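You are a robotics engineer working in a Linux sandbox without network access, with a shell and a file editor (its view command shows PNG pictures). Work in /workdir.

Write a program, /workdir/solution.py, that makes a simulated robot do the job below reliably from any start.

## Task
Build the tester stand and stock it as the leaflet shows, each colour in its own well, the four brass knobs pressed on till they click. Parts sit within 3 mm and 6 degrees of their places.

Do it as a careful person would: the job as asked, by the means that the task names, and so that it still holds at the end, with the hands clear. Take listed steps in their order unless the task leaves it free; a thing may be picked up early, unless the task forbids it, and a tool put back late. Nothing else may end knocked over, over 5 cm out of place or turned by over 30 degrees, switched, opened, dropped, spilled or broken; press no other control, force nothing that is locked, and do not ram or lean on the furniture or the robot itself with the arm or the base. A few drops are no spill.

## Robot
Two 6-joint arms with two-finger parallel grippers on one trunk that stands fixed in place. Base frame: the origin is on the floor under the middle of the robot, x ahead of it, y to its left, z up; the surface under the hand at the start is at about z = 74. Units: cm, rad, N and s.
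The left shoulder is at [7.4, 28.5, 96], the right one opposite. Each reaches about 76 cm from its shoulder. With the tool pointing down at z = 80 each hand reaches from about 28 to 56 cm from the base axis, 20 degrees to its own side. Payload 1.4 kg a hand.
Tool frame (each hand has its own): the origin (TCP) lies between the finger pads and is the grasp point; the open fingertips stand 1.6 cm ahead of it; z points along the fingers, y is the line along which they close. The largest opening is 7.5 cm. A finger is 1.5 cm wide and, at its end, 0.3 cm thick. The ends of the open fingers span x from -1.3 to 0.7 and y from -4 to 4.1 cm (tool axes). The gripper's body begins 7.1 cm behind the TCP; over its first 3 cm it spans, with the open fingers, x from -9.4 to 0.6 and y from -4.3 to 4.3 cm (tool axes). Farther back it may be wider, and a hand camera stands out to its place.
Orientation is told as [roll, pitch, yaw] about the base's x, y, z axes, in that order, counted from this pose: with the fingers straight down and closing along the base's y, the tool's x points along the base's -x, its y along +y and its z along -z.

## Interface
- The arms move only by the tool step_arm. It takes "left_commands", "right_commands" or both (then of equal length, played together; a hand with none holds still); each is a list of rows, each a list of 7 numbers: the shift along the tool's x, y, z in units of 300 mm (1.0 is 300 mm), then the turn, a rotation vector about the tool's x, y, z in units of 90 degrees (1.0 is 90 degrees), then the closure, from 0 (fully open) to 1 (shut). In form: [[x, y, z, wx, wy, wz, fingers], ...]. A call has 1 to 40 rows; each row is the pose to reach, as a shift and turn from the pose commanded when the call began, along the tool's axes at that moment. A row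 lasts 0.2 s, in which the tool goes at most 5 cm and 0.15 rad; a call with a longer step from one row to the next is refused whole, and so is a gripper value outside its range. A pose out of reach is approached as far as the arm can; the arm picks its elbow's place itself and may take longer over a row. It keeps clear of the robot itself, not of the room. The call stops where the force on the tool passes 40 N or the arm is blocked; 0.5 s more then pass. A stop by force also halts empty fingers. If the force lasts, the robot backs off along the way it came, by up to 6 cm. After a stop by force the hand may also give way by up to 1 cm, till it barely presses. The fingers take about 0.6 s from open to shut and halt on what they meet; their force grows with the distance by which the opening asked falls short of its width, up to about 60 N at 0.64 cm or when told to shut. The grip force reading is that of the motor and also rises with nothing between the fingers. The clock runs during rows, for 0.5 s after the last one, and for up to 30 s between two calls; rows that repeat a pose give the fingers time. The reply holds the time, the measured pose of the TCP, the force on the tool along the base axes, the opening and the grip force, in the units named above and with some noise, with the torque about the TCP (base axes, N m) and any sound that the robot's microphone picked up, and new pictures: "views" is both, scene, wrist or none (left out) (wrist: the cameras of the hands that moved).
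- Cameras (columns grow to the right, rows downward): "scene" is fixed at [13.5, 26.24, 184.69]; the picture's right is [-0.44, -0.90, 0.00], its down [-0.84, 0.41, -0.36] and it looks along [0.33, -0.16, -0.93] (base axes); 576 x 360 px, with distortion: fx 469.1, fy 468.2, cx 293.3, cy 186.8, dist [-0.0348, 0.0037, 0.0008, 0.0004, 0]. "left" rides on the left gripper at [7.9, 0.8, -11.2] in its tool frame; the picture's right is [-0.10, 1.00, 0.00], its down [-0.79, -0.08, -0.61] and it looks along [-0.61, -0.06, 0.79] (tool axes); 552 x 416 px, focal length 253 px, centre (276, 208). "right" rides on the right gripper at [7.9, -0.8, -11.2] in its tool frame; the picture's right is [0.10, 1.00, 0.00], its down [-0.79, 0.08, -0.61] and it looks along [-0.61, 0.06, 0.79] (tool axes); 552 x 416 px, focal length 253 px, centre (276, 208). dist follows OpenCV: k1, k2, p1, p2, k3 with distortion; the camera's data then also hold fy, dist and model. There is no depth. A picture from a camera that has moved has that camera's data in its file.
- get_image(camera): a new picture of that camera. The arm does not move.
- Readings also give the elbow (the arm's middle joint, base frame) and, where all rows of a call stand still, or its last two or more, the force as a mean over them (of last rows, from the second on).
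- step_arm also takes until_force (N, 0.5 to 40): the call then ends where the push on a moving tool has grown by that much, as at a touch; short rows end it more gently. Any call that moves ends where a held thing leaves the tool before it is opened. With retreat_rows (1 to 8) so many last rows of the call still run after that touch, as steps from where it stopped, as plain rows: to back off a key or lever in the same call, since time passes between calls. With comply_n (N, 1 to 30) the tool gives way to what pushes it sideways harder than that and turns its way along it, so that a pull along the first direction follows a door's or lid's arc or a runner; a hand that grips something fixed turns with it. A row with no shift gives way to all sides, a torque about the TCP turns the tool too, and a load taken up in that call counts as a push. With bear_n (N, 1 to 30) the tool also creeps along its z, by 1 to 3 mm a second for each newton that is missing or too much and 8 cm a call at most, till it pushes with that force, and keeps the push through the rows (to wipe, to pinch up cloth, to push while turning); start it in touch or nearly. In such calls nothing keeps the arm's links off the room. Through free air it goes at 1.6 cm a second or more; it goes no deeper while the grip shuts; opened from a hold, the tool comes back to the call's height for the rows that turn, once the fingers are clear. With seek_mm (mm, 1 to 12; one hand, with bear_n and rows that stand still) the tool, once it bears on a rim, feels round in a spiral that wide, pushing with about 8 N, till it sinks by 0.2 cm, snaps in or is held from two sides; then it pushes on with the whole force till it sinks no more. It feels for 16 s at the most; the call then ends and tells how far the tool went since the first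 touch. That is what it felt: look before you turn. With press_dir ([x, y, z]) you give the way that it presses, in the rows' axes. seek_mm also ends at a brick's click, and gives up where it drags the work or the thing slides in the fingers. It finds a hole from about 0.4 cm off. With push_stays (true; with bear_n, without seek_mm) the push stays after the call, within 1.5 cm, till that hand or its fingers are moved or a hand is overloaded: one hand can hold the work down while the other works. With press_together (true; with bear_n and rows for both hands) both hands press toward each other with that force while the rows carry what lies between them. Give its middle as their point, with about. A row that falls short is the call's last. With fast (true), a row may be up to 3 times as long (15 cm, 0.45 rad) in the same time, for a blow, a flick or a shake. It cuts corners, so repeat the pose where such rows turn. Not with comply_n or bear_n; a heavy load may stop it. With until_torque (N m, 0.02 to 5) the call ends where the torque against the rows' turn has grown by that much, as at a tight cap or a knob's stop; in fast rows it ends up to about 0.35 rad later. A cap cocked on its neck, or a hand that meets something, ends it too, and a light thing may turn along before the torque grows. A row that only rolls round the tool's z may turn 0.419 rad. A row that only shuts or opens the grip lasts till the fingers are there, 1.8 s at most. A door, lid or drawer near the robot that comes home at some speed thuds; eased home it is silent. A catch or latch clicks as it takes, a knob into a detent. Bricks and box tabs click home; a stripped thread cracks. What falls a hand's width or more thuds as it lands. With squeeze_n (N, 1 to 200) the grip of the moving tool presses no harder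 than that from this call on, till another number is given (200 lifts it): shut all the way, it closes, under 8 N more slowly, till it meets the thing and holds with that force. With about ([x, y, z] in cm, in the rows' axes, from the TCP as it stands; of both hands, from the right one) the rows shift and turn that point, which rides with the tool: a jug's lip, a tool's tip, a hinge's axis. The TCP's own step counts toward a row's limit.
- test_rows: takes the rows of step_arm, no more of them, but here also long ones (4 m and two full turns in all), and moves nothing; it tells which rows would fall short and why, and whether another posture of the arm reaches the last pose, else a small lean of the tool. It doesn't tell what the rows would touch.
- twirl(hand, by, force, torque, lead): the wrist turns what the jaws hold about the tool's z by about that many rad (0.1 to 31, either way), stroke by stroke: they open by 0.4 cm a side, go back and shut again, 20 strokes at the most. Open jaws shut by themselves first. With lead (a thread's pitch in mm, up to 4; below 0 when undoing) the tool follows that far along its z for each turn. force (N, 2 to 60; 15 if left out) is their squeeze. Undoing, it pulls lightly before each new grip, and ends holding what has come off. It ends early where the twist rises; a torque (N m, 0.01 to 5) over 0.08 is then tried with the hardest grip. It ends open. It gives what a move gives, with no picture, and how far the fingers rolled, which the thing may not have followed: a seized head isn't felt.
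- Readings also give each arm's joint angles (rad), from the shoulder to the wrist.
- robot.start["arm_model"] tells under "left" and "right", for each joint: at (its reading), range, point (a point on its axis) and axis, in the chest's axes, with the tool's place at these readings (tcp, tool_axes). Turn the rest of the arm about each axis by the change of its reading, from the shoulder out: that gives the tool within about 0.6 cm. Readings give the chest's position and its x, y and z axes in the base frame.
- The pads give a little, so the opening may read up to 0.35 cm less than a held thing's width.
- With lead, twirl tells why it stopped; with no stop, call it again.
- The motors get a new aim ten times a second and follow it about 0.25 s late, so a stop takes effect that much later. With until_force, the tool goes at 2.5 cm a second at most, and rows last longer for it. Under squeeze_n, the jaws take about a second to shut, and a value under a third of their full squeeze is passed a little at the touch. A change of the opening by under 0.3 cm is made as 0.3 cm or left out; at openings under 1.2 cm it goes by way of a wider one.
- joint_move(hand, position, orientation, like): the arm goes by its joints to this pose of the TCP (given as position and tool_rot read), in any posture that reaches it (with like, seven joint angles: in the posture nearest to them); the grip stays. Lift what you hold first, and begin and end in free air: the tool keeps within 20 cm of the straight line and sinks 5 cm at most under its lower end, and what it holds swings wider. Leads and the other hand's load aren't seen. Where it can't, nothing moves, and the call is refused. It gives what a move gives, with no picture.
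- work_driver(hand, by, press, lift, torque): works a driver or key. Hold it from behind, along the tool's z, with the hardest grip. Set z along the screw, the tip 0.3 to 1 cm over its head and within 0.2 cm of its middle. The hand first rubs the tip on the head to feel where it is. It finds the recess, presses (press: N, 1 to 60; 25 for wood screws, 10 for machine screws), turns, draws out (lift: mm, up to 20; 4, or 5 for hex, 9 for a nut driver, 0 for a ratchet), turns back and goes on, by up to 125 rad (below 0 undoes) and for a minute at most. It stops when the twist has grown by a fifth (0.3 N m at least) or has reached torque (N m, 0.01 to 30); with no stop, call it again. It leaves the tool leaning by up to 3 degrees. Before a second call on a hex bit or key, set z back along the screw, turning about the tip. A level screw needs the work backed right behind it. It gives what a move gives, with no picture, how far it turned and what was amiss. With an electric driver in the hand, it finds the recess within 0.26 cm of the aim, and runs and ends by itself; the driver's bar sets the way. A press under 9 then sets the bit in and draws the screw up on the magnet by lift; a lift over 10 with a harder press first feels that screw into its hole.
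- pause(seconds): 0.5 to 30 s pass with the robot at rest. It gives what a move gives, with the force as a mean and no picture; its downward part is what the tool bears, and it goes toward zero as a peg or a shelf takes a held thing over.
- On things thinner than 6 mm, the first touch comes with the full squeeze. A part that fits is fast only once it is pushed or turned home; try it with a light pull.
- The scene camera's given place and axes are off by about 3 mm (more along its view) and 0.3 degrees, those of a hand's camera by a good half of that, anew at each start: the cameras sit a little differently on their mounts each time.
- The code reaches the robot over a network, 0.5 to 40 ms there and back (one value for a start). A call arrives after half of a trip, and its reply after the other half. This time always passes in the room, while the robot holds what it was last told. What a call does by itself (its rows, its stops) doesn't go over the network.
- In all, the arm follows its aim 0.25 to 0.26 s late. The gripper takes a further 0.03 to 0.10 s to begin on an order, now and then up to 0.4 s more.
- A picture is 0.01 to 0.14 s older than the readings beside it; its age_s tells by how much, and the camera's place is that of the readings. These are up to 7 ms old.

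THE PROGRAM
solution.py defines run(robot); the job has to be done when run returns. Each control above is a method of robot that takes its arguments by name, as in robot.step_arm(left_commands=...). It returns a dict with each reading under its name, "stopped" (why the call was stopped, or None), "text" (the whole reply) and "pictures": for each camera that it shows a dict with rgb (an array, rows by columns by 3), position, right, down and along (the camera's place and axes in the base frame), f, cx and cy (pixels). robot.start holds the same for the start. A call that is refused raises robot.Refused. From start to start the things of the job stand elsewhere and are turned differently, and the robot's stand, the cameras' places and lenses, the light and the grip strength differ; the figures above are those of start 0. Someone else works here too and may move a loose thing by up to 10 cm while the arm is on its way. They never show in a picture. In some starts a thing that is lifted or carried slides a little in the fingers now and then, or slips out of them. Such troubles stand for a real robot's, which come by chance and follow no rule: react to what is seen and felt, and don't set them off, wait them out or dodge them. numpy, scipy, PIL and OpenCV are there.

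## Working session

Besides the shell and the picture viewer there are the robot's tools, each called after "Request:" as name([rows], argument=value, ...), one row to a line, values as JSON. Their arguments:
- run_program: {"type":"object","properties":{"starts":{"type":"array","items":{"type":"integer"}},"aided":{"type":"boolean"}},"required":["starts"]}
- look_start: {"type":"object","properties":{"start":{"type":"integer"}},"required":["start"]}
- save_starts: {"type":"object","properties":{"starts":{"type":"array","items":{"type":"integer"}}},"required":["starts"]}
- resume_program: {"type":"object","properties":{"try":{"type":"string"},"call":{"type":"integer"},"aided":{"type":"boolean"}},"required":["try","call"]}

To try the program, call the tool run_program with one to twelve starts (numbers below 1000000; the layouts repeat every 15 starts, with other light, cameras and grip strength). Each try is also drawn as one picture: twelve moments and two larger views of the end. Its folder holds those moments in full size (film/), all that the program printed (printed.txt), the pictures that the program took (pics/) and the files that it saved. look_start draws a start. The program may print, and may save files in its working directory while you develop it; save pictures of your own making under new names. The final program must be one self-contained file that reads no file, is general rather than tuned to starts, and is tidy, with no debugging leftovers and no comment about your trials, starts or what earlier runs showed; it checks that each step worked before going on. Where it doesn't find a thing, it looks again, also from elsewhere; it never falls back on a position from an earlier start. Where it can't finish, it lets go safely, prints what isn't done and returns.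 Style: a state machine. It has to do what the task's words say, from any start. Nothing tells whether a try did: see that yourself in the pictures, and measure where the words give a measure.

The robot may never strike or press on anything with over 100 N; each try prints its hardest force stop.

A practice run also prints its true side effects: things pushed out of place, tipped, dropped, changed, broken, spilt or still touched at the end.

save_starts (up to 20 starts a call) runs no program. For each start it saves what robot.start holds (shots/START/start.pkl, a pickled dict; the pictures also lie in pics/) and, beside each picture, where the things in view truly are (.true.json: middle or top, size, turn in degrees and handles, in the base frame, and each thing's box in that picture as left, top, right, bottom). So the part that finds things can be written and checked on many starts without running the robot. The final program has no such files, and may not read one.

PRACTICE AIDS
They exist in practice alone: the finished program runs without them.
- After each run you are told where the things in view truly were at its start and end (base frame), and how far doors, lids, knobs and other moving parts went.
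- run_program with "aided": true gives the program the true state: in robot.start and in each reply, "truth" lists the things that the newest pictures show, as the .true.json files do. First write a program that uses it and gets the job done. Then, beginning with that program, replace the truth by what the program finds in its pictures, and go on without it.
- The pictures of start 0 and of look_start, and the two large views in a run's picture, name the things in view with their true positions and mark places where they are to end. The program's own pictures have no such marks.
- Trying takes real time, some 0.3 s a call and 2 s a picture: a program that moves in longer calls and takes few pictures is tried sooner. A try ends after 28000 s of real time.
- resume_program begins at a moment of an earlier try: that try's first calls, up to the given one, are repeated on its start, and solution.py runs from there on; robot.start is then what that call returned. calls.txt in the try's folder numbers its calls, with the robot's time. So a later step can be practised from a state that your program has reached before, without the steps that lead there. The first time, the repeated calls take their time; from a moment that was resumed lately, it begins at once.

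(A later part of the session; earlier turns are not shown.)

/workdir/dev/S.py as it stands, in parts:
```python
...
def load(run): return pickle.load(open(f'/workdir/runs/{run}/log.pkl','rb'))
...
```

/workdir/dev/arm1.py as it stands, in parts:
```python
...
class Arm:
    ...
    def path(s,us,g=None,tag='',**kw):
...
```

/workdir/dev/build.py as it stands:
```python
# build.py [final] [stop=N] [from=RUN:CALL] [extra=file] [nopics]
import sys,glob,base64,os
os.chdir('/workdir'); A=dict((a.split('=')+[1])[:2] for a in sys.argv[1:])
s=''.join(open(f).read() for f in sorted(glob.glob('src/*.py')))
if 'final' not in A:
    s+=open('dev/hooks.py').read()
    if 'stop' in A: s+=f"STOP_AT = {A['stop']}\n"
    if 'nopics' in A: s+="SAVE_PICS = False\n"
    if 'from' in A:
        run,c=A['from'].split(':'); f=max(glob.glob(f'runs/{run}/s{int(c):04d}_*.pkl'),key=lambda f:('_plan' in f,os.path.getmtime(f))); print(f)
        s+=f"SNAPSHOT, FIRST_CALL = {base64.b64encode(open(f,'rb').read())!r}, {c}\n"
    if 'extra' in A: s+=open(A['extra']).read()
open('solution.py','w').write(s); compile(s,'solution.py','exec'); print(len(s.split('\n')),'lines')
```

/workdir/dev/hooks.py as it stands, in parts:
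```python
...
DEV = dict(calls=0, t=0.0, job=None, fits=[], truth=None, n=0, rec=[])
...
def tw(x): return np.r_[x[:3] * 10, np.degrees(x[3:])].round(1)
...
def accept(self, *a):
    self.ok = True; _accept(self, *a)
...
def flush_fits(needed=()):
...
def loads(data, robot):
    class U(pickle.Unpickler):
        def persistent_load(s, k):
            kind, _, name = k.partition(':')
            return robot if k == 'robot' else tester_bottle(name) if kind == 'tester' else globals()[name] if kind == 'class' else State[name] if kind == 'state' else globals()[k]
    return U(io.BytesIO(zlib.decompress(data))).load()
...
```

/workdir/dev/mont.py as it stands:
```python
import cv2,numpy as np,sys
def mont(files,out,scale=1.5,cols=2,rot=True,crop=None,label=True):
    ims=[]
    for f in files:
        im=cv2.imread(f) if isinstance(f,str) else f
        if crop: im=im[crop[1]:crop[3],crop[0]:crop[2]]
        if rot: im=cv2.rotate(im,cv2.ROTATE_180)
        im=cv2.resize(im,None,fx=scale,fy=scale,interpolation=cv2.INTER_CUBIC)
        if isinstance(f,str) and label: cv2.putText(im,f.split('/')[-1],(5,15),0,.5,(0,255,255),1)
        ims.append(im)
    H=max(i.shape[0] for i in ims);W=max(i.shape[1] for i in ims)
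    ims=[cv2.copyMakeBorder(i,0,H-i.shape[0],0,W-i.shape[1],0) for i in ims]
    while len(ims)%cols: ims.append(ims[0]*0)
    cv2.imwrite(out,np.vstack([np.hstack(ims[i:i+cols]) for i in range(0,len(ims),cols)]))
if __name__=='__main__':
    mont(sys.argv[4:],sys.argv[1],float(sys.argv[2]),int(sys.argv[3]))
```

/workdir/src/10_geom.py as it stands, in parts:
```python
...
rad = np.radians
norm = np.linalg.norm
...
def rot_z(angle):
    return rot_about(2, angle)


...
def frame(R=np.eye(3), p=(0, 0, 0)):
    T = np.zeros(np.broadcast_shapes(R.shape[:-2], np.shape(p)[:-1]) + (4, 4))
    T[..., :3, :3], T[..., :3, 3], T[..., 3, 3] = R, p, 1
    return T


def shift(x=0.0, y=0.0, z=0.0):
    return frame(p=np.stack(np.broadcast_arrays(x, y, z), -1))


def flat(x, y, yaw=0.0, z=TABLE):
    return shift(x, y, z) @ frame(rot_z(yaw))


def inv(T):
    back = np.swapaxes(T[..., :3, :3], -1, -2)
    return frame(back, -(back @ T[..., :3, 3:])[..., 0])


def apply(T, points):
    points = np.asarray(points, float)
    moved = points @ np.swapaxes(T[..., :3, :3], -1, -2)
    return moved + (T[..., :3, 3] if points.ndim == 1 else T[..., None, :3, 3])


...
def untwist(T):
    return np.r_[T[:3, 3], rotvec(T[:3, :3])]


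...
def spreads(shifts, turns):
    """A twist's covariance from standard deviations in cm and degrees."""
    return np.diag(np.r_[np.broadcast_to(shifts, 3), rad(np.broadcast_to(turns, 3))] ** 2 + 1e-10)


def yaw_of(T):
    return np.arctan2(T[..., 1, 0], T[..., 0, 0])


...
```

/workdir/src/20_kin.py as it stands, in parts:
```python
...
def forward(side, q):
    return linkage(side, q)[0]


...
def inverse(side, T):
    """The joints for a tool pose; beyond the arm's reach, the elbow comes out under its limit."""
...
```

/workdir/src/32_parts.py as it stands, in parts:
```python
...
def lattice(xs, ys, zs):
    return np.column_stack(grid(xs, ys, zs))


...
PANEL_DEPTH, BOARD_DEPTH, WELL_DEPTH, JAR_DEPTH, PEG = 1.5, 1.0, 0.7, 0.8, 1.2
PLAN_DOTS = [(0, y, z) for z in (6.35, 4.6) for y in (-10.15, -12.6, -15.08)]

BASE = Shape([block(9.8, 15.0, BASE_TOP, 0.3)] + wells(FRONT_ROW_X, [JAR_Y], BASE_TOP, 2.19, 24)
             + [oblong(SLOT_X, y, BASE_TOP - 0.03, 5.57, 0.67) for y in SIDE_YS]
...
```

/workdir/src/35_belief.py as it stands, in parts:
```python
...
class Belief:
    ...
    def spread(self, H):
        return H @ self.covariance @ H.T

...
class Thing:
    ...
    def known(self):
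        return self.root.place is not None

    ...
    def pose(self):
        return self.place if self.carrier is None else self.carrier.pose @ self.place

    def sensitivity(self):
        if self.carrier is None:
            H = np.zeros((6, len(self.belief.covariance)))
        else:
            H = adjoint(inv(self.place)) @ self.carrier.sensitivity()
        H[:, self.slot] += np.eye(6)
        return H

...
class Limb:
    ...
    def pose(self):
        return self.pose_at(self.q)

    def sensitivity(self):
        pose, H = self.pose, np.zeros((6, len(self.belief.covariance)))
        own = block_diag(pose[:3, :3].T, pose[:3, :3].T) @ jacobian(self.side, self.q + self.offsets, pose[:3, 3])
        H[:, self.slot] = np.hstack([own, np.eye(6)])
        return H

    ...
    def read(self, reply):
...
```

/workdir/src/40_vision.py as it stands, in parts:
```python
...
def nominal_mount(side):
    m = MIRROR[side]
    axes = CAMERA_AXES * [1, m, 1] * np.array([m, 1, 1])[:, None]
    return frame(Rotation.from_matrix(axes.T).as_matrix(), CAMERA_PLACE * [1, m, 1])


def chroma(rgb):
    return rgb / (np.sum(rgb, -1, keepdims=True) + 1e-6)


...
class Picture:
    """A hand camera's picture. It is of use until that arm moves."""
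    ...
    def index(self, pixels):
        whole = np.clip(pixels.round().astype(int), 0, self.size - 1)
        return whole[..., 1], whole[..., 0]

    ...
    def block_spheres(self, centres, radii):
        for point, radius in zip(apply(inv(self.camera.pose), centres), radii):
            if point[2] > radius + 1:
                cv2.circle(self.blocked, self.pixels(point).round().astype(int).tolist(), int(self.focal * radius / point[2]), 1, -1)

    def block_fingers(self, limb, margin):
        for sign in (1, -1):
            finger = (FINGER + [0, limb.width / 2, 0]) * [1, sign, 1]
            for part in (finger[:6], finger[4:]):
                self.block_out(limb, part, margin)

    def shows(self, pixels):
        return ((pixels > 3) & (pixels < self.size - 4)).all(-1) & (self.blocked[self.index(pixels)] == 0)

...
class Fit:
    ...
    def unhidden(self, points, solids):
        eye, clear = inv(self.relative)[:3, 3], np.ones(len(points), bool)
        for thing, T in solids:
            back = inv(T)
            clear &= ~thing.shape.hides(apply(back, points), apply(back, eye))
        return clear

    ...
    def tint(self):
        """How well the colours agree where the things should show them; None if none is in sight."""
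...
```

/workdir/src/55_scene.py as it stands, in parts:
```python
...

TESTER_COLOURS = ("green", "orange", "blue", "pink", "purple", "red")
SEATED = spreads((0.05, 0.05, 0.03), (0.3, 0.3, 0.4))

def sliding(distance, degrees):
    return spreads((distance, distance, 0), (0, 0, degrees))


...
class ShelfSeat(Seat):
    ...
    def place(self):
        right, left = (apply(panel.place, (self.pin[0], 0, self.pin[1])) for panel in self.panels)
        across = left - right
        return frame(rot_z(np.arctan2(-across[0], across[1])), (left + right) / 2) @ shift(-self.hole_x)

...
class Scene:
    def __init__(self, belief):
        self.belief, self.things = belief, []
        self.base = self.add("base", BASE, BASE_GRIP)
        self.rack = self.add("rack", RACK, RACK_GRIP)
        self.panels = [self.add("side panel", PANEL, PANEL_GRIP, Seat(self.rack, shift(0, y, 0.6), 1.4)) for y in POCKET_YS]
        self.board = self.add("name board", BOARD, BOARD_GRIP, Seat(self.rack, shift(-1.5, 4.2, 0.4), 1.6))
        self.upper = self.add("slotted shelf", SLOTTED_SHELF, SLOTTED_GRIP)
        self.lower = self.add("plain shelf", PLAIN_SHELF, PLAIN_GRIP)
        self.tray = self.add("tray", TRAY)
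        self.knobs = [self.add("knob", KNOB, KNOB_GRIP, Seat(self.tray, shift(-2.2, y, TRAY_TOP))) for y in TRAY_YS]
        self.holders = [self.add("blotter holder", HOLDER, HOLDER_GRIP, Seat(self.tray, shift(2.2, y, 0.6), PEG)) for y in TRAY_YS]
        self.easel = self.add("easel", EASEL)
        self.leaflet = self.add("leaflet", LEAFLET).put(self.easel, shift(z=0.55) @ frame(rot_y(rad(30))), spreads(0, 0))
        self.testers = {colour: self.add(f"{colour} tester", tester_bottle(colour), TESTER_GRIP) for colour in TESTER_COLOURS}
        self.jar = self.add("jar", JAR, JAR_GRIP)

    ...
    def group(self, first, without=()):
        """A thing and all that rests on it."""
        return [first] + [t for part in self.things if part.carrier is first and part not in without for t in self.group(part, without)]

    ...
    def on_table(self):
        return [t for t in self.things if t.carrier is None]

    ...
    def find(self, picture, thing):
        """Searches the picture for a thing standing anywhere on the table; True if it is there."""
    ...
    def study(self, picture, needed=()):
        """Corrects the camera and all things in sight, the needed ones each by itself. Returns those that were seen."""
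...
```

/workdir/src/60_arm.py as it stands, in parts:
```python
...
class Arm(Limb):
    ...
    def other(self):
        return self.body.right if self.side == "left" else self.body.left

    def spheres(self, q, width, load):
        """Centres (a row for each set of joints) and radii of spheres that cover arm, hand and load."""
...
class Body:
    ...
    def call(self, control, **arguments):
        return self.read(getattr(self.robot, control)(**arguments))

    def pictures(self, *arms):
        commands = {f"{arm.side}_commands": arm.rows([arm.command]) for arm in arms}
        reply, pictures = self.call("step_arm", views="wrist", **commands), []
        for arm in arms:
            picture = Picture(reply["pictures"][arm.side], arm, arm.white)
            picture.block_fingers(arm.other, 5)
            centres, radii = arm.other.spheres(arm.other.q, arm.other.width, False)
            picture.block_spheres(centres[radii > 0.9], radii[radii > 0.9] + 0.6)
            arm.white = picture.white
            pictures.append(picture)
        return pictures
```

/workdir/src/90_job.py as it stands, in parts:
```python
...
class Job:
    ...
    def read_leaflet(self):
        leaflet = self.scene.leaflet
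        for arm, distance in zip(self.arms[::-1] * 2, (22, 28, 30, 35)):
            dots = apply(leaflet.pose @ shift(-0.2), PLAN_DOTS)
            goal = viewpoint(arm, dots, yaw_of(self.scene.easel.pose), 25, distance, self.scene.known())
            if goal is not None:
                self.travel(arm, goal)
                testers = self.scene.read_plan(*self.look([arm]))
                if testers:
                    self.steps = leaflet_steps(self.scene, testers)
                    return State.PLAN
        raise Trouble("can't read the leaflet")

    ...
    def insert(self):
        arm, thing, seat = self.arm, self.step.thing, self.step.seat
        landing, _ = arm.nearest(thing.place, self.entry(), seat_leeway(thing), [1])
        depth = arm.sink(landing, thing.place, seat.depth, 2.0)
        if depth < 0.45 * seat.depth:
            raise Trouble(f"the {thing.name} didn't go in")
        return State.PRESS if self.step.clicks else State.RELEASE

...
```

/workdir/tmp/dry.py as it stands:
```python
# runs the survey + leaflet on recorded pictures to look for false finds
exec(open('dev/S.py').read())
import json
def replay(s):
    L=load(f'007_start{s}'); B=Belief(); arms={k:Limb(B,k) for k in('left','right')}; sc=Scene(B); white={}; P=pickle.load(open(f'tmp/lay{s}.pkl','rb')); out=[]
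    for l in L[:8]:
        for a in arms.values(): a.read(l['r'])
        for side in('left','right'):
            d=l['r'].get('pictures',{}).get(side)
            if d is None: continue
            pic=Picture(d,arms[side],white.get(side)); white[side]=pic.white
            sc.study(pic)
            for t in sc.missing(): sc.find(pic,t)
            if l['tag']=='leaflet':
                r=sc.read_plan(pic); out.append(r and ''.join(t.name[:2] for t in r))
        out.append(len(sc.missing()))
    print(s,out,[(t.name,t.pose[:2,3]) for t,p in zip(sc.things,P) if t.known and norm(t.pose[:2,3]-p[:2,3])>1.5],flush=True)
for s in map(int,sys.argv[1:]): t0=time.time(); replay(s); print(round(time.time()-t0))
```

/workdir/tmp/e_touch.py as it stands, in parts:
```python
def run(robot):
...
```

```bash
cd /workdir && cat > tmp/dry2.py <<'EOF'
exec(open('tmp/dry.py').read().split('for s in map')[0])
_rp=Scene.read_plan
def rp(self,picture):
    if not self.easel.known: print('no easel'); return
    fit = Fit(picture, [self.leaflet], self.known(), spreads(0.1, 0.3)).run(); dots = np.array(PLAN_DOTS)
    pixels = picture.pixels(apply(fit.relative, dots[:, None] + lattice(0, (-0.1, 0, 0.1), (-0.1, 0, 0.1))))
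    c=picture.colour[picture.index(pixels)].mean(1)
    print('share %.2f'%fit.share,fit.count,picture.shows(pixels).all(1)*1,fit.unhidden(dots, fit.solids)*1,norm(chroma(c)-chroma(np.array([COLOURS[n] for n in TESTER_COLOURS])),axis=1),c.round(2).tolist() if s==0 else '',self.easel.pose[:2,3],np.degrees(yaw_of(self.easel.pose)).round())
    return _rp(self,picture)
Scene.read_plan=rp
_f=Scene.find
def f(self,p,t):
    r=_f(self,p,t)
    if r and t.name=='easel': fit=Fit(p,self.group(t),self.known()).run(); print(' easel by',p.camera.carrier.side,t.pose[:2,3],np.degrees(yaw_of(t.pose)).round(),'%.2f'%fit.share,fit.count,fit.tint())
    return r
Scene.find=f
for s in map(int,sys.argv[1:]): replay(s)
EOF
(python3 tmp/dry2.py 0 1 2 5 > tmp/a.txt &  python3 tmp/dry2.py 6 7 9 11 > tmp/b.txt; wait); cat tmp/a.txt tmp/b.txt
```

```text
 easel by left [65.84 -7.12] 2.0 0.97 185 0.6831241346088425
share 0.87 263 [1 1 1 1 1 1] [1 1 1 1 1 1] [0.11 0.08 0.12 0.03 0.07 0.11] [[0.3400000035762787, 0.47999998927116394, 0.3199999928474426], [0.7699999809265137, 0.5199999809265137, 0.38999998569488525], [0.25999999046325684, 0.3199999928474426, 0.5199999809265137], [0.7599999904632568, 0.5299999713897705, 0.5799999833106995], [0.3499999940395355, 0.27000001072883606, 0.4300000071525574], [0.5699999928474426, 0.27000001072883606, 0.25999999046325684]] [66.82 -6.23] 4.0
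0 [13, 13, 0, 0, 0, 0, 'grorblpipure', 0, 0] []
 easel by left [ 65.62 -22.2 ] 1.0 0.86 175 0.46602242388511783
share 0.67 275 [1 1 1 1 1 1] [1 1 1 1 1 1] [0.25 0.26 0.46 0.11 0.19 0.35]  [ 69.48 -19.89] 5.0
1 [13, 13, 0, 0, 0, 0, None, 0, 0] [('easel', array([ 69.48, -19.89])), ('leaflet', array([ 69.48, -19.89]))]
 easel by left [71.86 -9.9 ] -5.0 0.96 170 0.657528908052394
share 0.91 250 [1 1 1 1 1 1] [1 1 1 1 1 1] [0.13 0.05 0.14 0.03 0.1  0.09]  [ 70.8  -10.87] -6.0
2 [13, 13, 1, 1, 1, 1, None, 1, 1] []
 easel by left [ 66.54 -13.49] -6.0 0.94 188 0.5234315825120165
share 0.89 266 [1 1 1 1 1 1] [1 1 1 1 1 1] [0.09 0.04 0.12 0.03 0.07 0.31]  [ 68.29 -12.68] -4.0
5 [13, 13, 0, 0, 0, 0, None, 0, 0] []
 easel by left [ 71.72 -13.52] -4.0 0.96 160 0.4856847917515479
share 0.88 279 [1 1 1 1 1 1] [1 1 1 1 1 1] [0.13 0.09 0.16 0.03 0.1  0.13]  [ 69.32 -15.2 ] -6.0
6 [13, 13, 0, 0, 0, 0, None, 0, 0] []
 easel by left [ 65.  -12.8] -6.0 0.97 201 0.588410333557566
share 0.92 265 [1 1 1 1 1 1] [1 1 1 1 1 1] [0.12 0.05 0.14 0.02 0.08 0.11]  [ 68.11 -10.3 ] -2.0
7 [13, 13, 0, 0, 0, 0, None, 0, 0] []
 easel by left [70.32 -9.49] 3.0 0.95 170 0.5512442543208902
share 0.91 267 [1 1 1 1 1 1] [1 1 1 1 1 1] [0.11 0.06 0.15 0.03 0.11 0.11]  [69.21 -9.92] 2.0
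9 [13, 13, 0, 0, 0, 0, None, 0, 0] []
 easel by left [ 70.01 -17.89] 4.0 0.95 199 0.5937477566073637
share 0.88 243 [1 1 1 1 1 1] [1 1 1 1 1 1] [0.14 0.08 0.17 0.03 0.08 0.11]  [ 68.58 -19.1 ] 3.0
11 [13, 13, 0, 0, 0, 0, None, 0, 0] []
```

```bash
cd /workdir && python3 - <<'EOF'
p='/workdir/src/55_scene.py'; s=open(p).read()
a=s.index("        fit = Fit(picture, [self.leaflet]")
s=s[:a]+'''        if not self.find(picture, self.easel):
            return None
        fit = Fit(picture, [self.leaflet], self.known(), spreads(0.1, 0.3)).run()
        dots = np.array([*PLAN_DOTS, BLANK_PAPER])
        pixels = picture.pixels(apply(fit.relative, dots[:, None] + lattice(0, (-0.08, 0, 0.08), (-0.08, 0, 0.08))))
        if not picture.shows(pixels).all() or not fit.unhidden(dots, fit.solids).all():
            return None
        colours = picture.colour[picture.index(pixels)].mean(1)
        misses = norm((colours[:-1] / colours[-1])[:, None] - list(INKS.values()), axis=2)
        rows, order = linear_sum_assignment(misses ** 2)
        return [self.testers[list(INKS)[i]] for i in order] if misses[rows, order].max() < 0.25 else None
'''
s=s.replace('''TESTER_COLOURS = ("green", "orange", "blue", "pink", "purple", "red")
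''','''INKS = {"green": (0.3, 0.48, 0.3), "orange": (0.8, 0.5, 0.35), "blue": (0.22, 0.28, 0.53),
        "pink": (0.79, 0.52, 0.6), "purple": (0.33, 0.23, 0.44), "red": (0.57, 0.22, 0.22)}
''').replace("for colour in TESTER_COLOURS","for colour in INKS")
open(p,'w').write(s)
p='/workdir/src/32_parts.py'; s=open(p).read()
s=s.replace("for y in (-10.15, -12.6, -15.08)]\n","for y in (-10.15, -12.6, -15.08)]\nBLANK_PAPER = (0, -6.3, 5.5)\n")
open(p,'w').write(s)
p='/workdir/src/90_job.py'; s=open(p).read()
s=s.replace("(22, 28, 30, 35)","(21, 25, 28, 32)")
open(p,'w').write(s)
EOF
sed -i 's/TESTER_COLOURS/INKS/; s/c.round(2).tolist() if s==0 else ..,//' tmp/dry2.py; (python3 tmp/dry.py 0 1 2 > tmp/a.txt &  python3 tmp/dry.py 6 7 9 > tmp/b.txt; wait); cat tmp/a.txt tmp/b.txt | paste - -; python3 dev/build.py stop=18
```

```text
0 [13, 13, 0, 0, 0, 0, 'grorblpipure', 0, 0] []	11
1 [13, 13, 0, 0, 0, 0, 'grorblpipure', 0, 0] []	8
2 [13, 13, 1, 1, 1, 1, 'grorblpipure', 1, 1] []	10
6 [13, 13, 0, 0, 0, 0, 'grorblpipure', 0, 0] []	10
7 [13, 13, 0, 0, 0, 0, 'grorblpipure', 0, 0] []	10
9 [13, 13, 0, 0, 0, 0, 'grorblpipure', 0, 0] []	10
1857 lines
```

Request:
run_program(starts=[6], aided=true)

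```text
start 6: the program ran to its end; ended at 43 s after 16 calls; force stops 0; side effects: none; picture: runs/009_start6/film.png
truly, at the start (base frame, cm): tester stand base middle [45.4, -2.8, 75.2], turned -91.0 degrees; stepped side panel middle [64.0, 20.0, 80.2], turned -91.0 degrees; stepped side panel middle [63.9, 14.5, 80.2], turned -91.0 degrees; plain shelf middle [35.9, 31.2, 74.7], turned -100.0 degrees; slotted shelf middle [51.8, 34.0, 74.7], turned -87.0 degrees; name board middle [62.6, 30.3, 80.6], turned -91.0 degrees; pink tester middle [47.0, -29.7, 78.1], turned 108.0 degrees; purple tester middle [33.3, -22.3, 78.1], turned -101.0 degrees; red tester middle [45.7, -38.5, 78.1], turned 172.0 degrees; green tester middle [33.6, -38.2, 78.1], turned -11.0 degrees; orange tester middle [40.7, -24.4, 78.1], turned 84.0 degrees; blue tester middle [40.0, -30.4, 78.1], turned -36.0 degrees; blotter holder middle [58.2, -26.8, 78.8], turned -79.0 degrees; blotter holder middle [59.0, -31.3, 78.8], turned -79.0 degrees; blotter holder middle [59.9, -35.7, 78.8], turned -79.0 degrees; blotter holder middle [60.8, -40.1, 78.8], turned -79.0 degrees
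truly, at the end (base frame, cm): tester stand base middle [45.4, -2.8, 75.2], turned -91.0 degrees; stepped side panel middle [64.0, 20.0, 80.2], turned -91.0 degrees; stepped side panel middle [63.9, 14.5, 80.2], turned -91.0 degrees; plain shelf middle [35.9, 31.2, 74.7], turned -100.0 degrees; slotted shelf middle [51.8, 34.0, 74.7], turned -87.0 degrees; name board middle [62.6, 30.3, 80.6], turned -91.0 degrees; pink tester middle [47.0, -29.7, 78.1], turned 108.0 degrees; purple tester middle [33.3, -22.3, 78.1], turned -101.0 degrees; red tester middle [45.7, -38.5, 78.1], turned 172.0 degrees; green tester middle [33.6, -38.2, 78.1], turned -11.0 degrees; orange tester middle [40.7, -24.4, 78.1], turned 84.0 degrees; blue tester middle [40.0, -30.4, 78.1], turned -36.0 degrees; blotter holder middle [58.2, -26.8, 78.8], turned -79.0 degrees; blotter holder middle [59.0, -31.3, 78.8], turned -79.0 degrees; blotter holder middle [59.9, -35.7, 78.8], turned -79.0 degrees; blotter holder middle [60.8, -40.1, 78.8], turned -79.0 degrees
Not done: can't read the leaflet
```

```bash
cd /workdir && cat runs/009_start6/log.txt; ls runs/009_start6 | head -50; cat > dev/ov.py <<'EOF'
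# ov.py RUN scale cols call[side] ... : montage of overlays, turned upright
import sys,glob
sys.path.insert(0,'/workdir/dev')
from mont import mont
run=sys.argv[1]; F=[]
for a in sys.argv[4:]:
    n=a.rstrip('lrb'); F+=sorted(glob.glob(f'/workdir/runs/{run}/o{int(n):04d}{a[len(n):]}*.jpg'))
mont(F,'/workdir/tmp/m.png',float(sys.argv[2]),int(sys.argv[3]))
EOF
```

```text
== c0 t0 SURVEY  (99)
  c1 0.8 l sync n0 dq[-1  0 -1  1 -1 -1] p[27.06  3.32 96.46] w7.5 F[-0.6, 0.4, -1.0] 
  c2 4.5 l travel.follow n16 dq[ 814 -555  410  -63    7  800] p[ 28.94  30.01 101.06] w7.5 F[3.9, -1.5, 2.4] 
  c3 5.2 r sync n0 dq[ 1  1 -1  2  0  1] p[ 29.51 -32.08 101.86] w7.5 F[-0.9, -0.3, -1.1] 
  c4 7.2 r travel.follow n7 dq[  79 -225  219 -214   14  102] p[ 28.99 -29.99 101.18] w7.5 F[2.9, -0.8, 2.4] 
  c6 17.9 l travel.follow n11 dq[  -6  196  -46 -549  -10   87] p[41.78 29.89 97.85] w7.5 F[-4.1, -1.0, -1.3] 
  c7 20.5 r travel.follow n10 dq[  -3  248  -44 -464   12  -48] p[ 42.04 -30.13  97.79] w7.5 F[-4.7, -0.4, -1.7] 
   pic c5 l: ?base 0.99/356/6.4; ?rack 0.84/481/2.5; ?slotted 0.98/269/0.5; ?plain s 0.99/279/2.1; ?easel 0.96/164/6.5
   pic c5 r: ?tray 0.84/605/3.1; ?green t 0.66/124/0.7; ?orange  0.84/125/0.5; ?blue te 0.73/124/0.6; ?pink te 0.79/124/0.6; ?purple  0.73/124/2.6; ?red tes 0.90/103/0.2; ?jar 0.85/106/0.6
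   pic c8 l: base 0.95/150/2.9; rack 0.88/533/2.6; slotted 1.00/326/1.9; easel 0.89/150/0.8
   pic c8 r: base 0.99/157/1.2; rack 0.83/215/0.7; tray 0.87/656/1.0; easel 0.91/240/1.5; orange  0.68/40/0.7; pink te 0.71/123/0.9; red tes 0.74/121/0.8
== c8 t21 READ_LEAFLET  (99)
  c9 26.1 r travel.follow n16 dq[  61  823 -616 -431  121  153] p[ 64.89 -27.76  85.29] w7.5 F[-10.3, -1.5, 0.5] 
   pic c10 r: tray 0.65/171/1.7; easel 0.92/186/2.2
  c11 32.9 l travel.follow n23 dq[-730  950 -844 -516   26  -40] p[ 54.65 -13.68  88.05] w7.5 F[-7.1, 6.4, -1.0] 
   pic c10 r: 
   pic c12 l: !tray 0.35/637/3.1; !tray 0.39/630/3.7; ?tray 0.83/586/2.4; easel 0.74/200/3.5; !pink te 0.24/128/1.2; pink te 0.75/96/3.4; !red tes 0.27/71/1.1; !red tes 0.36/59/1.9
  c13 38.6 r travel.follow n9 dq[ -52 -327  466 -153 -156 -203] p[ 57.39 -28.96  87.62] w7.5 F[8.0, 1.3, 0.1] 
   pic c12 l: 
   pic c14 r: !tray 0.76/367/4.6; easel 0.86/213/2.1
  c15 42.2 l travel.follow n7 dq[ -16 -125  249 -120  -19  -31] p[ 52.84 -11.88  87.8 ] w7.5 F[7.0, -5.5, -0.3] 
   pic c14 r: 
   pic c16 l: tray 0.88/633/1.7; easel 0.93/249/3.4; pink te 0.77/128/0.7; red tes 0.88/73/2.0
   pic c16 l: 
== c16 t43 RECOVER  (99) TROUBLE can't read the leaflet
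== end c16 t43
b0005.pkl
b0008.pkl
b0010.pkl
b0012.pkl
b0014.pkl
b0016.pkl
calls.txt
film
film.png
log.txt
o0005l.jpg
o0005r.jpg
o0008l.jpg
o0008r.jpg
o0010r.jpg
o0010rb.jpg
o0012l.jpg
o0012lb.jpg
o0014r.jpg
o0014rb.jpg
o0016l.jpg
o0016lb.jpg
pics
printed.txt
rec.pkl
s0000_survey.pkl
s0008_read_leaflet.pkl
s0016_recover.pkl
solution.py
```

```bash
cd /workdir && python3 dev/ov.py 009_start6 0.7 2 10r 12l; python3 - <<'EOF'
import sys; sys.path.insert(0,'/workdir/dev')
from mont import mont
mont(['/workdir/runs/009_start6/'+f for f in('o0010r.jpg','o0012l.jpg','o0014r.jpg','o0016l.jpg')],'/workdir/tmp/m.png',.7,2)
EOF
```

```text
(no output)
```

View /workdir/tmp/m.png

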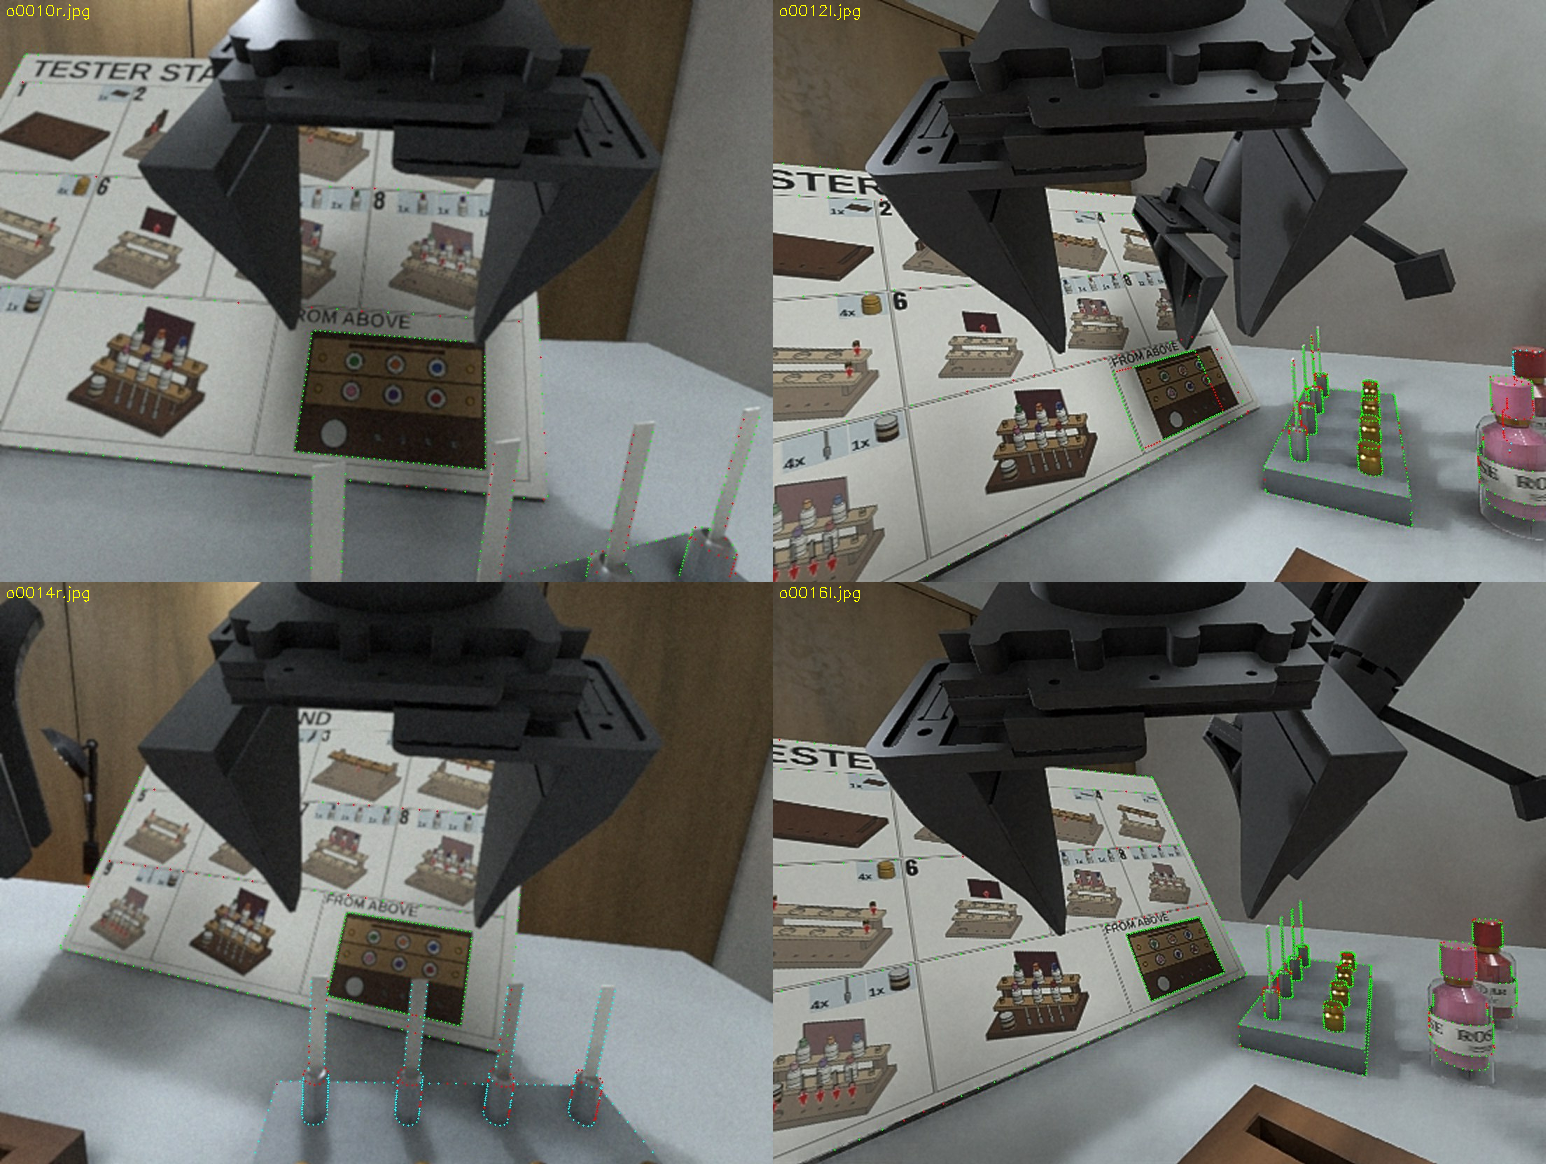

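```bash
cd /workdir && cat > dev/R.py <<'EOF'
# offline replay: job,pics,truth = at(run,call)
exec(open('/workdir/dev/S.py').read())
import os,json
exec(open('/workdir/dev/hooks.py').read())
LOGF=sys.stdout; os.makedirs('/workdir/tmp/o',exist_ok=True)
def at(run,call,first=0):
    d=f'/workdir/runs/{run}'; data,raw,truth=pickle.load(open(f'{d}/b{call:04d}.pkl','rb')); job=loads(data,None); pics={}
    for side,meta in raw.items():
        arm=getattr(job.body,side); rgb=cv2.cvtColor(cv2.imread(f'{d}/pics/{call-first:03d}_{side}.png'),cv2.COLOR_BGR2RGB)
        pics[side]=job.body.picture(dict(meta,rgb=rgb),arm); pics[side].number=call
    DEV['truth']=truth; DEV['job']=job
    return job,pics,truth
def show(needed=(),scale=.7,cols=2,crop=None):
    os.chdir('/workdir/tmp/o')
    for f in glob.glob('*.jpg'): os.remove(f)
    flush_fits(needed); mont(sorted(glob.glob('*.jpg')),'/workdir/tmp/m.png',scale,cols,crop=crop); os.chdir('/workdir')
EOF
python3 - <<'EOF'
p='/workdir/src/60_arm.py'; s=open(p).read()
a=s.index("    def pictures(self")
s=s[:a]+'''    def picture(self, data, arm):
        picture = Picture(data, arm, arm.white)
        picture.block_fingers(arm.other, 5)
        centres, radii = arm.other.spheres(arm.other.q, arm.other.width, False)
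        picture.block_spheres(centres[radii > 0.9], radii[radii > 0.9] + 0.6)
        arm.white = picture.white
        return picture

    def pictures(self, *arms):
        reply = self.call("step_arm", views="wrist", **{f"{arm.side}_commands": arm.rows([arm.command]) for arm in arms})
        return [self.picture(reply["pictures"][arm.side], arm) for arm in arms]
'''
open(p,'w').write(s)
EOF
ls runs/009_start6/pics; cat > tmp/t.py <<'EOF'
exec(open('dev/R.py').read())
job,P,T=at('009_start6',12); sc=job.scene; pic=P['left']
f=Fit(pic,sc.group(sc.tray),sc.known()); print('prior sd',tw(np.sqrt(np.diag(f.prior))), 'cam sd',tw(np.sqrt(np.diag(job.belief.spread(pic.camera.sensitivity())))))
g=f.guess; sc.find(pic,sc.tray); print(tw(untwist(inv(g)@inv(pic.camera.pose)@sc.tray.pose)))
for n in ('base','tray','rack'): print(n,getattr(sc,n).pose[:2,3])
job,P,T=at('009_start6',10); sc=job.scene; pic=P['right']; sc.study(pic)
fit = Fit(pic, [sc.leaflet], sc.known(), spreads(0.1, 0.3)).run(); dots = np.array([*PLAN_DOTS, BLANK_PAPER])
pixels = pic.pixels(apply(fit.relative, dots[:, None] + lattice(0, (-0.08, 0, 0.08), (-0.08, 0, 0.08)))); c=pic.colour[pic.index(pixels)].mean(1); print(c[:-1]/c[-1],c[-1])
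print(job.body.right.offsets,job.body.left.offsets)
EOF
python3 tmp/t.py
```

```text
000_left.json
000_left.png
000_right.json
000_right.png
000_scene.json
000_scene.png
006_left.json
006_left.png
006_right.json
006_right.png
010_left.json
010_left.png
010_right.json
010_right.png
013_right.json
013_right.png
016_left.json
016_left.png
019_right.json
019_right.png
021_left.json
021_left.png[ WARN:0@0.406] global loadsave.cpp:275 findDecoder imread_('/workdir/runs/009_start6/pics/012_left.png'): can't open/read file: check file path/integrity
Traceback (most recent call last):
  File "/workdir/tmp/t.py", line 2, in <module>
    job,P,T=at('009_start6',12); sc=job.scene; pic=P['left']
            ~~^^^^^^^^^^^^^^^^^
  File "<string>", line 9, in at
cv2.error: OpenCV(4.12.0) /io/opencv/modules/imgproc/src/color.cpp:199: error: (-215:Assertion failed) !_src.empty() in function 'cvtColor'
```

```bash
cd /workdir && cat runs/009_start6/calls.txt | paste - - - -; cat runs/009_start6/pics/006_left.json | head -c 600; python3 - <<'EOF'
import pickle
R=pickle.load(open('/workdir/runs/009_start6/rec.pkl','rb')); print(R[4]['r']['text']); print(R[4]['r'].keys())
print(pickle.load(open('/workdir/runs/009_start6/b0005.pkl','rb'))[1])
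EOF
```

```text
1 0.8 s joint_move	2 4.5 s step_arm	3 5.2 s joint_move	4 7.2 s step_arm
5 7.9 s step_arm	6 17.9 s step_arm	7 20.5 s step_arm	8 21.3 s step_arm
9 26.1 s step_arm	10 26.8 s step_arm	11 32.9 s step_arm	12 33.6 s step_arm
13 38.6 s step_arm	14 39.3 s step_arm	15 42.2 s step_arm	16 43.0 s step_arm
{"position": [18.89, 30.76, 110.34], "right": [0.0964, 0.9951, 0.0212], "down": [0.6358, -0.0779, 0.7679], "along": [0.7659, -0.0606, -0.6402], "f": 253.3, "cx": 276.0, "cy": 208.0, "age_s": 0.054}time_s: 7.9
left_position: [28.93, 30.02, 101.04]
left_tool_rot: [0.0, -0.218, -0.001]
left_contact_force: [3.9, -1.9, 3.0]
left_mean force: [3.7, -1.14, 2.87]
left_wrist_torque: [0.03, 0.08, 0.08]
left_width: 7.5
left_gripper_force: 0.0
left_joint angles: [-0.002, -0.188, 0.0, 1.859, 1.253, 1.569, -0.002]
left_elbow: [3.1, 29.99, 121.89]
right_position: [28.99, -29.98, 101.18]
right_tool_rot: [0.0, -0.217, -0.007]
right_contact_force: [4.0, -2.1, 2.7]
right_mean force: [3.49, -0.89, 2.87]
right_wrist_torque: [0.03, 0.04, 0.06]
right_width: 7.5
right_gripper_force: 0.0
right_joint angles: [0.0, -0.185, 0.0, 1.852, 1.258, 1.571, 0.007]
right_elbow: [3.09, -30.0, 121.9]
left joints allow a turn about the tool's z of: [2.094, -2.269]
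right joints allow a turn about the tool's z of: [2.094, -2.269]
chest position: [-0.0, -0.0, 96.01]
chest axes: [[1.0, 0.0, 0.0], [0.0, 1.0, 0.0], [0.0, 0.0, 1.0]]
dict_keys(['stopped', 'text', 'time_s', 'left_position', 'left_tool_rot', 'left_contact_force', 'left_mean force', 'left_wrist_torque', 'left_width', 'left_gripper_force', 'left_joint angles', 'left_elbow', 'right_position', 'right_tool_rot', 'right_contact_force', 'right_mean force', 'right_wrist_torque', 'right_width', 'right_gripper_force', 'right_joint angles', 'right_elbow', "left joints allow a turn about the tool's z of", "right joints allow a turn about the tool's z of", 'chest position', 'chest axes', 'truth'])
{'right': {'position': array([ 18.83, -30.68, 110.46]), 'right': array([-0.0891,  0.9958, -0.0201]), 'down': array([0.6363, 0.0725, 0.768 ]), 'along': array([ 0.7662,  0.0557, -0.6401]), 'f': 253.3, 'cx': 276.0, 'cy': 208.0, 'age_s': 0.042}, 'left': {'position': array([ 18.89,  30.76, 110.34]), 'right': array([0.0964, 0.9951, 0.0212]), 'down': array([ 0.6358, -0.0779,  0.7679]), 'along': array([ 0.7659, -0.0606, -0.6402]), 'f': 253.3, 'cx': 276.0, 'cy': 208.0, 'age_s': 0.054}}
```

```bash
cd /workdir && python3 - <<'EOF'
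p='/workdir/dev/R.py'; s=open(p).read()
s=s.replace("cv2.imread(f'{d}/pics/{call-first:03d}_{side}.png')","cv2.imread(png_for(d,side,meta))").replace("def at(run,call,first=0):","""def png_for(d,side,meta):
    for f in sorted(glob.glob(f'{d}/pics/*_{side}.json')):
        j=json.load(open(f))
        if j.get('age_s')==meta.get('age_s') and np.allclose(j['position'],meta['position']): return f[:-4]+'png'
def at(run,call):""")
open(p,'w').write(s)
EOF
python3 tmp/t.py
```

```text
prior sd [5.1 4.  5.1 0.6 0.6 0.6] cam sd [4.6 4.5 3.2 0.6 0.6 0.6]
[-29.1 -18.    4.9  -1.4  -0.   -0.5]
base [44.85 -2.18]
tray [ 55.1  -34.97]
rack [62.88 27.03]
[[0.19 0.38 0.2 ]
 [0.6  0.33 0.16]
 [0.16 0.26 0.52]
 [0.65 0.4  0.49]
 [0.25 0.16 0.37]
 [0.48 0.15 0.15]] [0.71 0.68 0.64]
[ 0.   -0.01 -0.    0.01 -0.02  0.04] [ 0.01  0.04  0.    0.08  0.02 -0.03]
```

```bash
cd /workdir && cat > dev/truecam.py <<'EOF'
exec(open('/workdir/dev/R.py').read())
def set_truth(job,T):
    """puts root things at true poses with tiny covariance, camera loose"""
    sc=job.scene; B=job.belief; B.covariance[:]=0; g=lambda n:[t for t in T if t['name'].endswith(n)]; ok=[]
    def tp(t):
        P=flat(*t['centre'][:2],rad(t['yaw']+90)); return P if abs(yaw_of(P))<1.6 else P@frame(rot_z(np.pi))
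    for t in sc.things: B.covariance[t.slot,t.slot]=spreads(.02,.1)
    def put(t,P,s=.05): t.put(None,P,sliding(s,.35)); ok.append(t)
    if g('base'): put(sc.base,tp(g('base')[0]))
    for t in (sc.upper,sc.lower,*sc.testers.values()):
        if g(t.name) and t.carrier is None: put(t,tp(g(t.name)[0]))
    if g('board') and sc.board.carrier is sc.rack: put(sc.rack,tp(g('board')[0])@shift(1.5,-4.2),.1)
    H=[h for h in g('holder')]
    if len(H)==4 and all(h.carrier is sc.tray for h in sc.holders):
        c=np.array([h['centre'][:2] for h in H]); c=c[np.argsort(c[:,1])]; d=c[-1]-c[0]; put(sc.tray,flat(*c.mean(0),np.arctan2(-d[0],d[1]))@shift(-2.2))
    for t in sc.on_table():
        if t not in ok and t.known: t.put(None,t.place,sliding(1.5,3))
    for a in job.arms: B.covariance[a.slot,a.slot]=block_diag(np.eye(6)*1e-10,spreads(.8,2))
    return ok
def truecam(run,call,T0):
    job,P,T=at(run,call); out={}
    ok=set_truth(job,T0)
    for side,pic in P.items():
        arm=getattr(job.body,side); pred=arm.pose; n=0
        for rep in range(2):
          for t in ok:
            f=Fit(pic,job.scene.group(t),job.scene.known())
            if f.count>60:
                f.run()
                if f.share>t.shape.crisp+.03 and f.surprise<5: f.accept(); n+=f.count
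        out[side]=(arm.q,arm.pose@arm.camera.place@inv(nominal_mount(side)),pred,n)
    DEV['fits']=[]
    return out
EOF
cat > tmp/t.py <<'EOF'
exec(open('dev/truecam.py').read())
T0=at('009_start6',5)[2]; print([t['name'] for t in T0]); print(T0[0])
for c in (5,8,10,12,14,16):
    for side,(q,true,pred,n) in truecam('009_start6',c,T0).items():
        print(c,side,n,'q',q,'offsets',mr(inverse(side,true)-q),'twist',tw(untwist(inv(forward(side,q))@true)),'pred err',tw(untwist(inv(pred)@true)))
EOF
python3 tmp/t.py
```

```text
['tester stand base', 'stepped side panel', 'stepped side panel', 'plain shelf', 'slotted shelf', 'name board', 'pink tester', 'purple tester', 'red tester', 'green tester', 'orange tester', 'blue tester', 'blotter holder', 'blotter holder', 'blotter holder', 'blotter holder']
{'name': 'tester stand base', 'centre': [45.4, -2.8, 75.2], 'size': [30.0, 19.6, 2.4], 'yaw': -91.0, 'tilt': 0, 'foot_top_z': [74.0, 76.4]}
5 right 4568 q [ 0.   -0.18  1.85  1.26  0.    0.01] offsets [-20 -19   9   1 -19  30] twist [ 2.5 -0.2 -2.4 -0.8 -0.6  2.8] pred err [ 2.5 -0.2 -2.4 -0.8 -0.6  2.8]
5 left 3165 q [ 0.   -0.19  1.86  1.25  0.    0.  ] offsets [ -5 119 -73  93  12 -30] twist [ 2.7 -4.4  5.9  0.6  8.  -1.5] pred err [ 2.7 -4.4  5.9  0.6  8.  -1.5]
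8 right 2541 q [-0.    0.06  1.81  0.79  0.01 -0.04] offsets [-12 -23  20  -6 -15  40] twist [ 2.7 -0.2 -3.4 -0.5 -0.5  2.9] pred err [ 5.2 -3.5 -0.9  0.2  0.1  0.8]
8 left 2020 q [-0.    0.01  1.81  0.7  -0.01  0.09] offsets [   7  120 -108  132   16  -16] twist [11.3 -2.  13.8  1.4  8.2 -1.2] pred err [-17.8   3.9   5.3   0.5   1.    3.8]
10 right 0 q [0.06 0.89 1.19 0.36 0.14 0.11] offsets [  1 -11   7  -3 -17  30] twist [-2.2  4.4 -3.4 -1.  -0.3  1.7] pred err [ 0.1 -0.2 -0.2 -0.  -0.   0. ]
12 left 1362 q [-0.73  0.96  0.97  0.19  0.02  0.05] offsets [  52  155 -260  266   40   15] twist [35.8 27.3 12.6  0.4  9.2 -1.3] pred err [-9.4 27.1  3.7 -0.5  2.1  1.1]
14 right 734 q [ 0.01  0.56  1.65  0.21 -0.02 -0.09] offsets [ -6 -12  14   2 -11  42] twist [ 2.   0.9 -3.2 -0.4  0.1  2.7] pred err [ 1.3 -6.3  0.3  0.9 -0.1  0.6]
16 left 1695 q [-0.75  0.83  1.21  0.07  0.    0.02] offsets [  56  130 -196  231   48   18] twist [35.7 27.7 15.4  0.4  9.4 -1.1] pred err [-6.4 16.6  8.   0.2  1.3  0.3]
```

```bash
cd /workdir && cat > tmp/t.py <<'EOF'
exec(open('dev/S.py').read())
C=pickle.load(open('tmp/cams007.pkl','rb')); print(type(C),len(C)); k=list(C)[:3] if isinstance(C,dict) else C[:1]; print(k); print(C[k[0]] if isinstance(C,dict) else '')
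EOF
python3 tmp/t.py; ls tmp/*.py; grep -l cams007 tmp/*.py
```

```text
<class 'dict'> 12
[0, 1, 2]
[(array([[ -0.14,   0.6 ,   0.79,  18.24],
       [  0.99,   0.11,   0.09, -32.24],
       [ -0.03,   0.79,  -0.61, 110.66],
       [  0.  ,   0.  ,   0.  ,   1.  ]]), array([[ 0.03,  0.  , -0.03, -0.  , -0.  , -0.  ],
       [ 0.  ,  0.1 , -0.06,  0.  , -0.  , -0.  ],
       [-0.03, -0.06,  0.09, -0.  ,  0.  ,  0.  ],
       [-0.  ,  0.  , -0.  ,  0.  , -0.  , -0.  ],
       [-0.  , -0.  ,  0.  , -0.  ,  0.  ,  0.  ],
       [-0.  , -0.  ,  0.  , -0.  ,  0.  ,  0.  ]]), True), (array([[  0.05,   0.65,   0.76,  19.54],
       [  1.  ,  -0.04,  -0.03,  30.19],
       [  0.01,   0.76,  -0.65, 110.4 ],
       [  0.  ,   0.  ,   0.  ,   1.  ]]), array([[ 0.05, -0.01,  0.06,  0.  , -0.  , -0.  ],
       [-0.01,  0.08, -0.04,  0.  ,  0.  ,  0.  ],
       [ 0.06, -0.04,  0.11, -0.  , -0.  , -0.  ],
       [ 0.  ,  0.  , -0.  ,  0.  ,  0.  ,  0.  ],
       [-0.  ,  0.  , -0.  ,  0.  ,  0.  ,  0.  ],
       [-0.  ,  0.  , -0.  ,  0.  ,  0.  ,  0.  ]]), True), (array([[ -0.14,   0.41,   0.9 ,  28.45],
       [  0.99,   0.12,   0.1 , -30.59],
       [ -0.07,   0.9 ,  -0.42, 103.79],
       [  0.  ,   0.  ,   0.  ,   1.  ]]), array([[ 0.04, -0.03, -0.01, -0.  , -0.  , -0.  ],
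       [-0.03,  0.08, -0.  ,  0.  ,  0.  , -0.  ],
       [-0.01, -0.  ,  0.02,  0.  ,  0.  ,  0.  ],
       [-0.  ,  0.  ,  0.  ,  0.  ,  0.  ,  0.  ],
       [-0.  ,  0.  ,  0.  ,  0.  ,  0.  ,  0.  ],
       [-0.  , -0.  ,  0.  ,  0.  ,  0.  ,  0.  ]]), True), (array([[  0.05,   0.4 ,   0.91,  29.17],
       [  1.  ,  -0.04,  -0.04,  30.17],
       [  0.02,   0.91,  -0.4 , 104.21],
       [  0.  ,   0.  ,   0.  ,   1.  ]]), array([[ 0.1 ,  0.04,  0.04,  0.  , -0.  , -0.  ],
       [ 0.04,  0.11,  0.01,  0.  , -0.  ,  0.  ],
       [ 0.04,  0.01,  0.07,  0.  , -0.  , -0.  ],
       [ 0.  ,  0.  ,  0.  ,  0.  , -0.  , -0.  ],
       [-0.  , -0.  , -0.  , -0.  ,  0.  ,  0.  ],
       [-0.  ,  0.  , -0.  , -0.  ,  0.  ,  0.  ]]), True), (array([[  0.33,   0.51,   0.79,  22.98],
       [  0.95,  -0.19,  -0.26,  12.82],
       [  0.02,   0.84,  -0.55, 105.68],
       [  0.  ,   0.  ,   0.  ,   1.  ]]), array([[ 0.07, -0.02,  0.01, -0.  , -0.  , -0.  ],
       [-0.02,  0.05, -0.  ,  0.  ,  0.  ,  0.  ],
       [ 0.01, -0.  ,  0.01, -0.  , -0.  , -0.  ],
       [-0.  ,  0.  , -0.  ,  0.  ,  0.  ,  0.  ],
       [-0.  ,  0.  , -0.  ,  0.  ,  0.  ,  0.  ],
       [-0.  ,  0.  , -0.  ,  0.  ,  0.  ,  0.  ]]), True), (array([[ -0.4 ,   0.45,   0.8 ,  22.65],
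       [  0.92,   0.23,   0.33, -15.19],
       [ -0.04,   0.86,  -0.51, 105.62],
       [  0.  ,   0.  ,   0.  ,   1.  ]]), array([[ 0.03,  0.02, -0.01,  0.  , -0.  , -0.  ],
       [ 0.02,  0.06, -0.01,  0.  , -0.  , -0.  ],
       [-0.01, -0.01,  0.01, -0.  ,  0.  ,  0.  ],
       [ 0.  ,  0.  , -0.  ,  0.  , -0.  , -0.  ],
       [-0.  , -0.  ,  0.  , -0.  ,  0.  ,  0.  ],
       [-0.  , -0.  ,  0.  , -0.  ,  0.  ,  0.  ]]), True), (array([[  0.05,   0.56,   0.83,  22.86],
       [  1.  ,  -0.04,  -0.03,  30.17],
       [  0.02,   0.83,  -0.56, 106.11],
       [  0.  ,   0.  ,   0.  ,   1.  ]]), array([[ 0.02, -0.  ,  0.02,  0.  , -0.  , -0.  ],
       [-0.  ,  0.06, -0.02,  0.  ,  0.  ,  0.  ],
       [ 0.02, -0.02,  0.05, -0.  , -0.  , -0.  ],
       [ 0.  ,  0.  , -0.  ,  0.  , -0.  ,  0.  ],
       [-0.  ,  0.  , -0.  , -0.  ,  0.  ,  0.  ],
       [-0.  ,  0.  , -0.  ,  0.  ,  0.  ,  0.  ]]), True), (array([[ -0.21,   0.15,   0.97,  36.58],
       [  0.98,   0.11,   0.19, -16.21],
       [ -0.08,   0.98,  -0.17,  96.21],
       [  0.  ,   0.  ,   0.  ,   1.  ]]), array([[ 0.19,  0.04, -0.19, -0.  , -0.  , -0.  ],
       [ 0.04,  0.18,  0.03,  0.01, -0.  , -0.  ],
       [-0.19,  0.03,  0.26,  0.01,  0.  ,  0.  ],
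       [-0.  ,  0.01,  0.01,  0.  ,  0.  ,  0.  ],
       [-0.  , -0.  ,  0.  ,  0.  ,  0.  ,  0.  ],
       [-0.  , -0.  ,  0.  ,  0.  ,  0.  ,  0.  ]]), True)]
tmp/b.py
tmp/cal1.py
tmp/cal2.py
tmp/cal3.py
tmp/cal4.py
tmp/col.py
tmp/common.py
tmp/dry.py
tmp/dry2.py
tmp/e_touch.py
tmp/find1.py
tmp/gr.py
tmp/j1.py
tmp/j2.py
tmp/j3.py
tmp/k.py
tmp/k2.py
tmp/lay.py
tmp/lf.py
tmp/lf2.py
tmp/m1.py
tmp/m2.py
tmp/m3.py
tmp/m4.py
tmp/m5.py
tmp/m6.py
tmp/m7.py
tmp/m8.py
tmp/mask.py
tmp/plan1.py
tmp/plan2.py
tmp/r1.py
tmp/reach.py
tmp/stiff.py
tmp/t.py
tmp/top.py
tmp/tri.py
tmp/v1.py
tmp/v2.py
tmp/world.py
tmp/x7.py
tmp/col.py
tmp/t.py
tmp/v2.py
```

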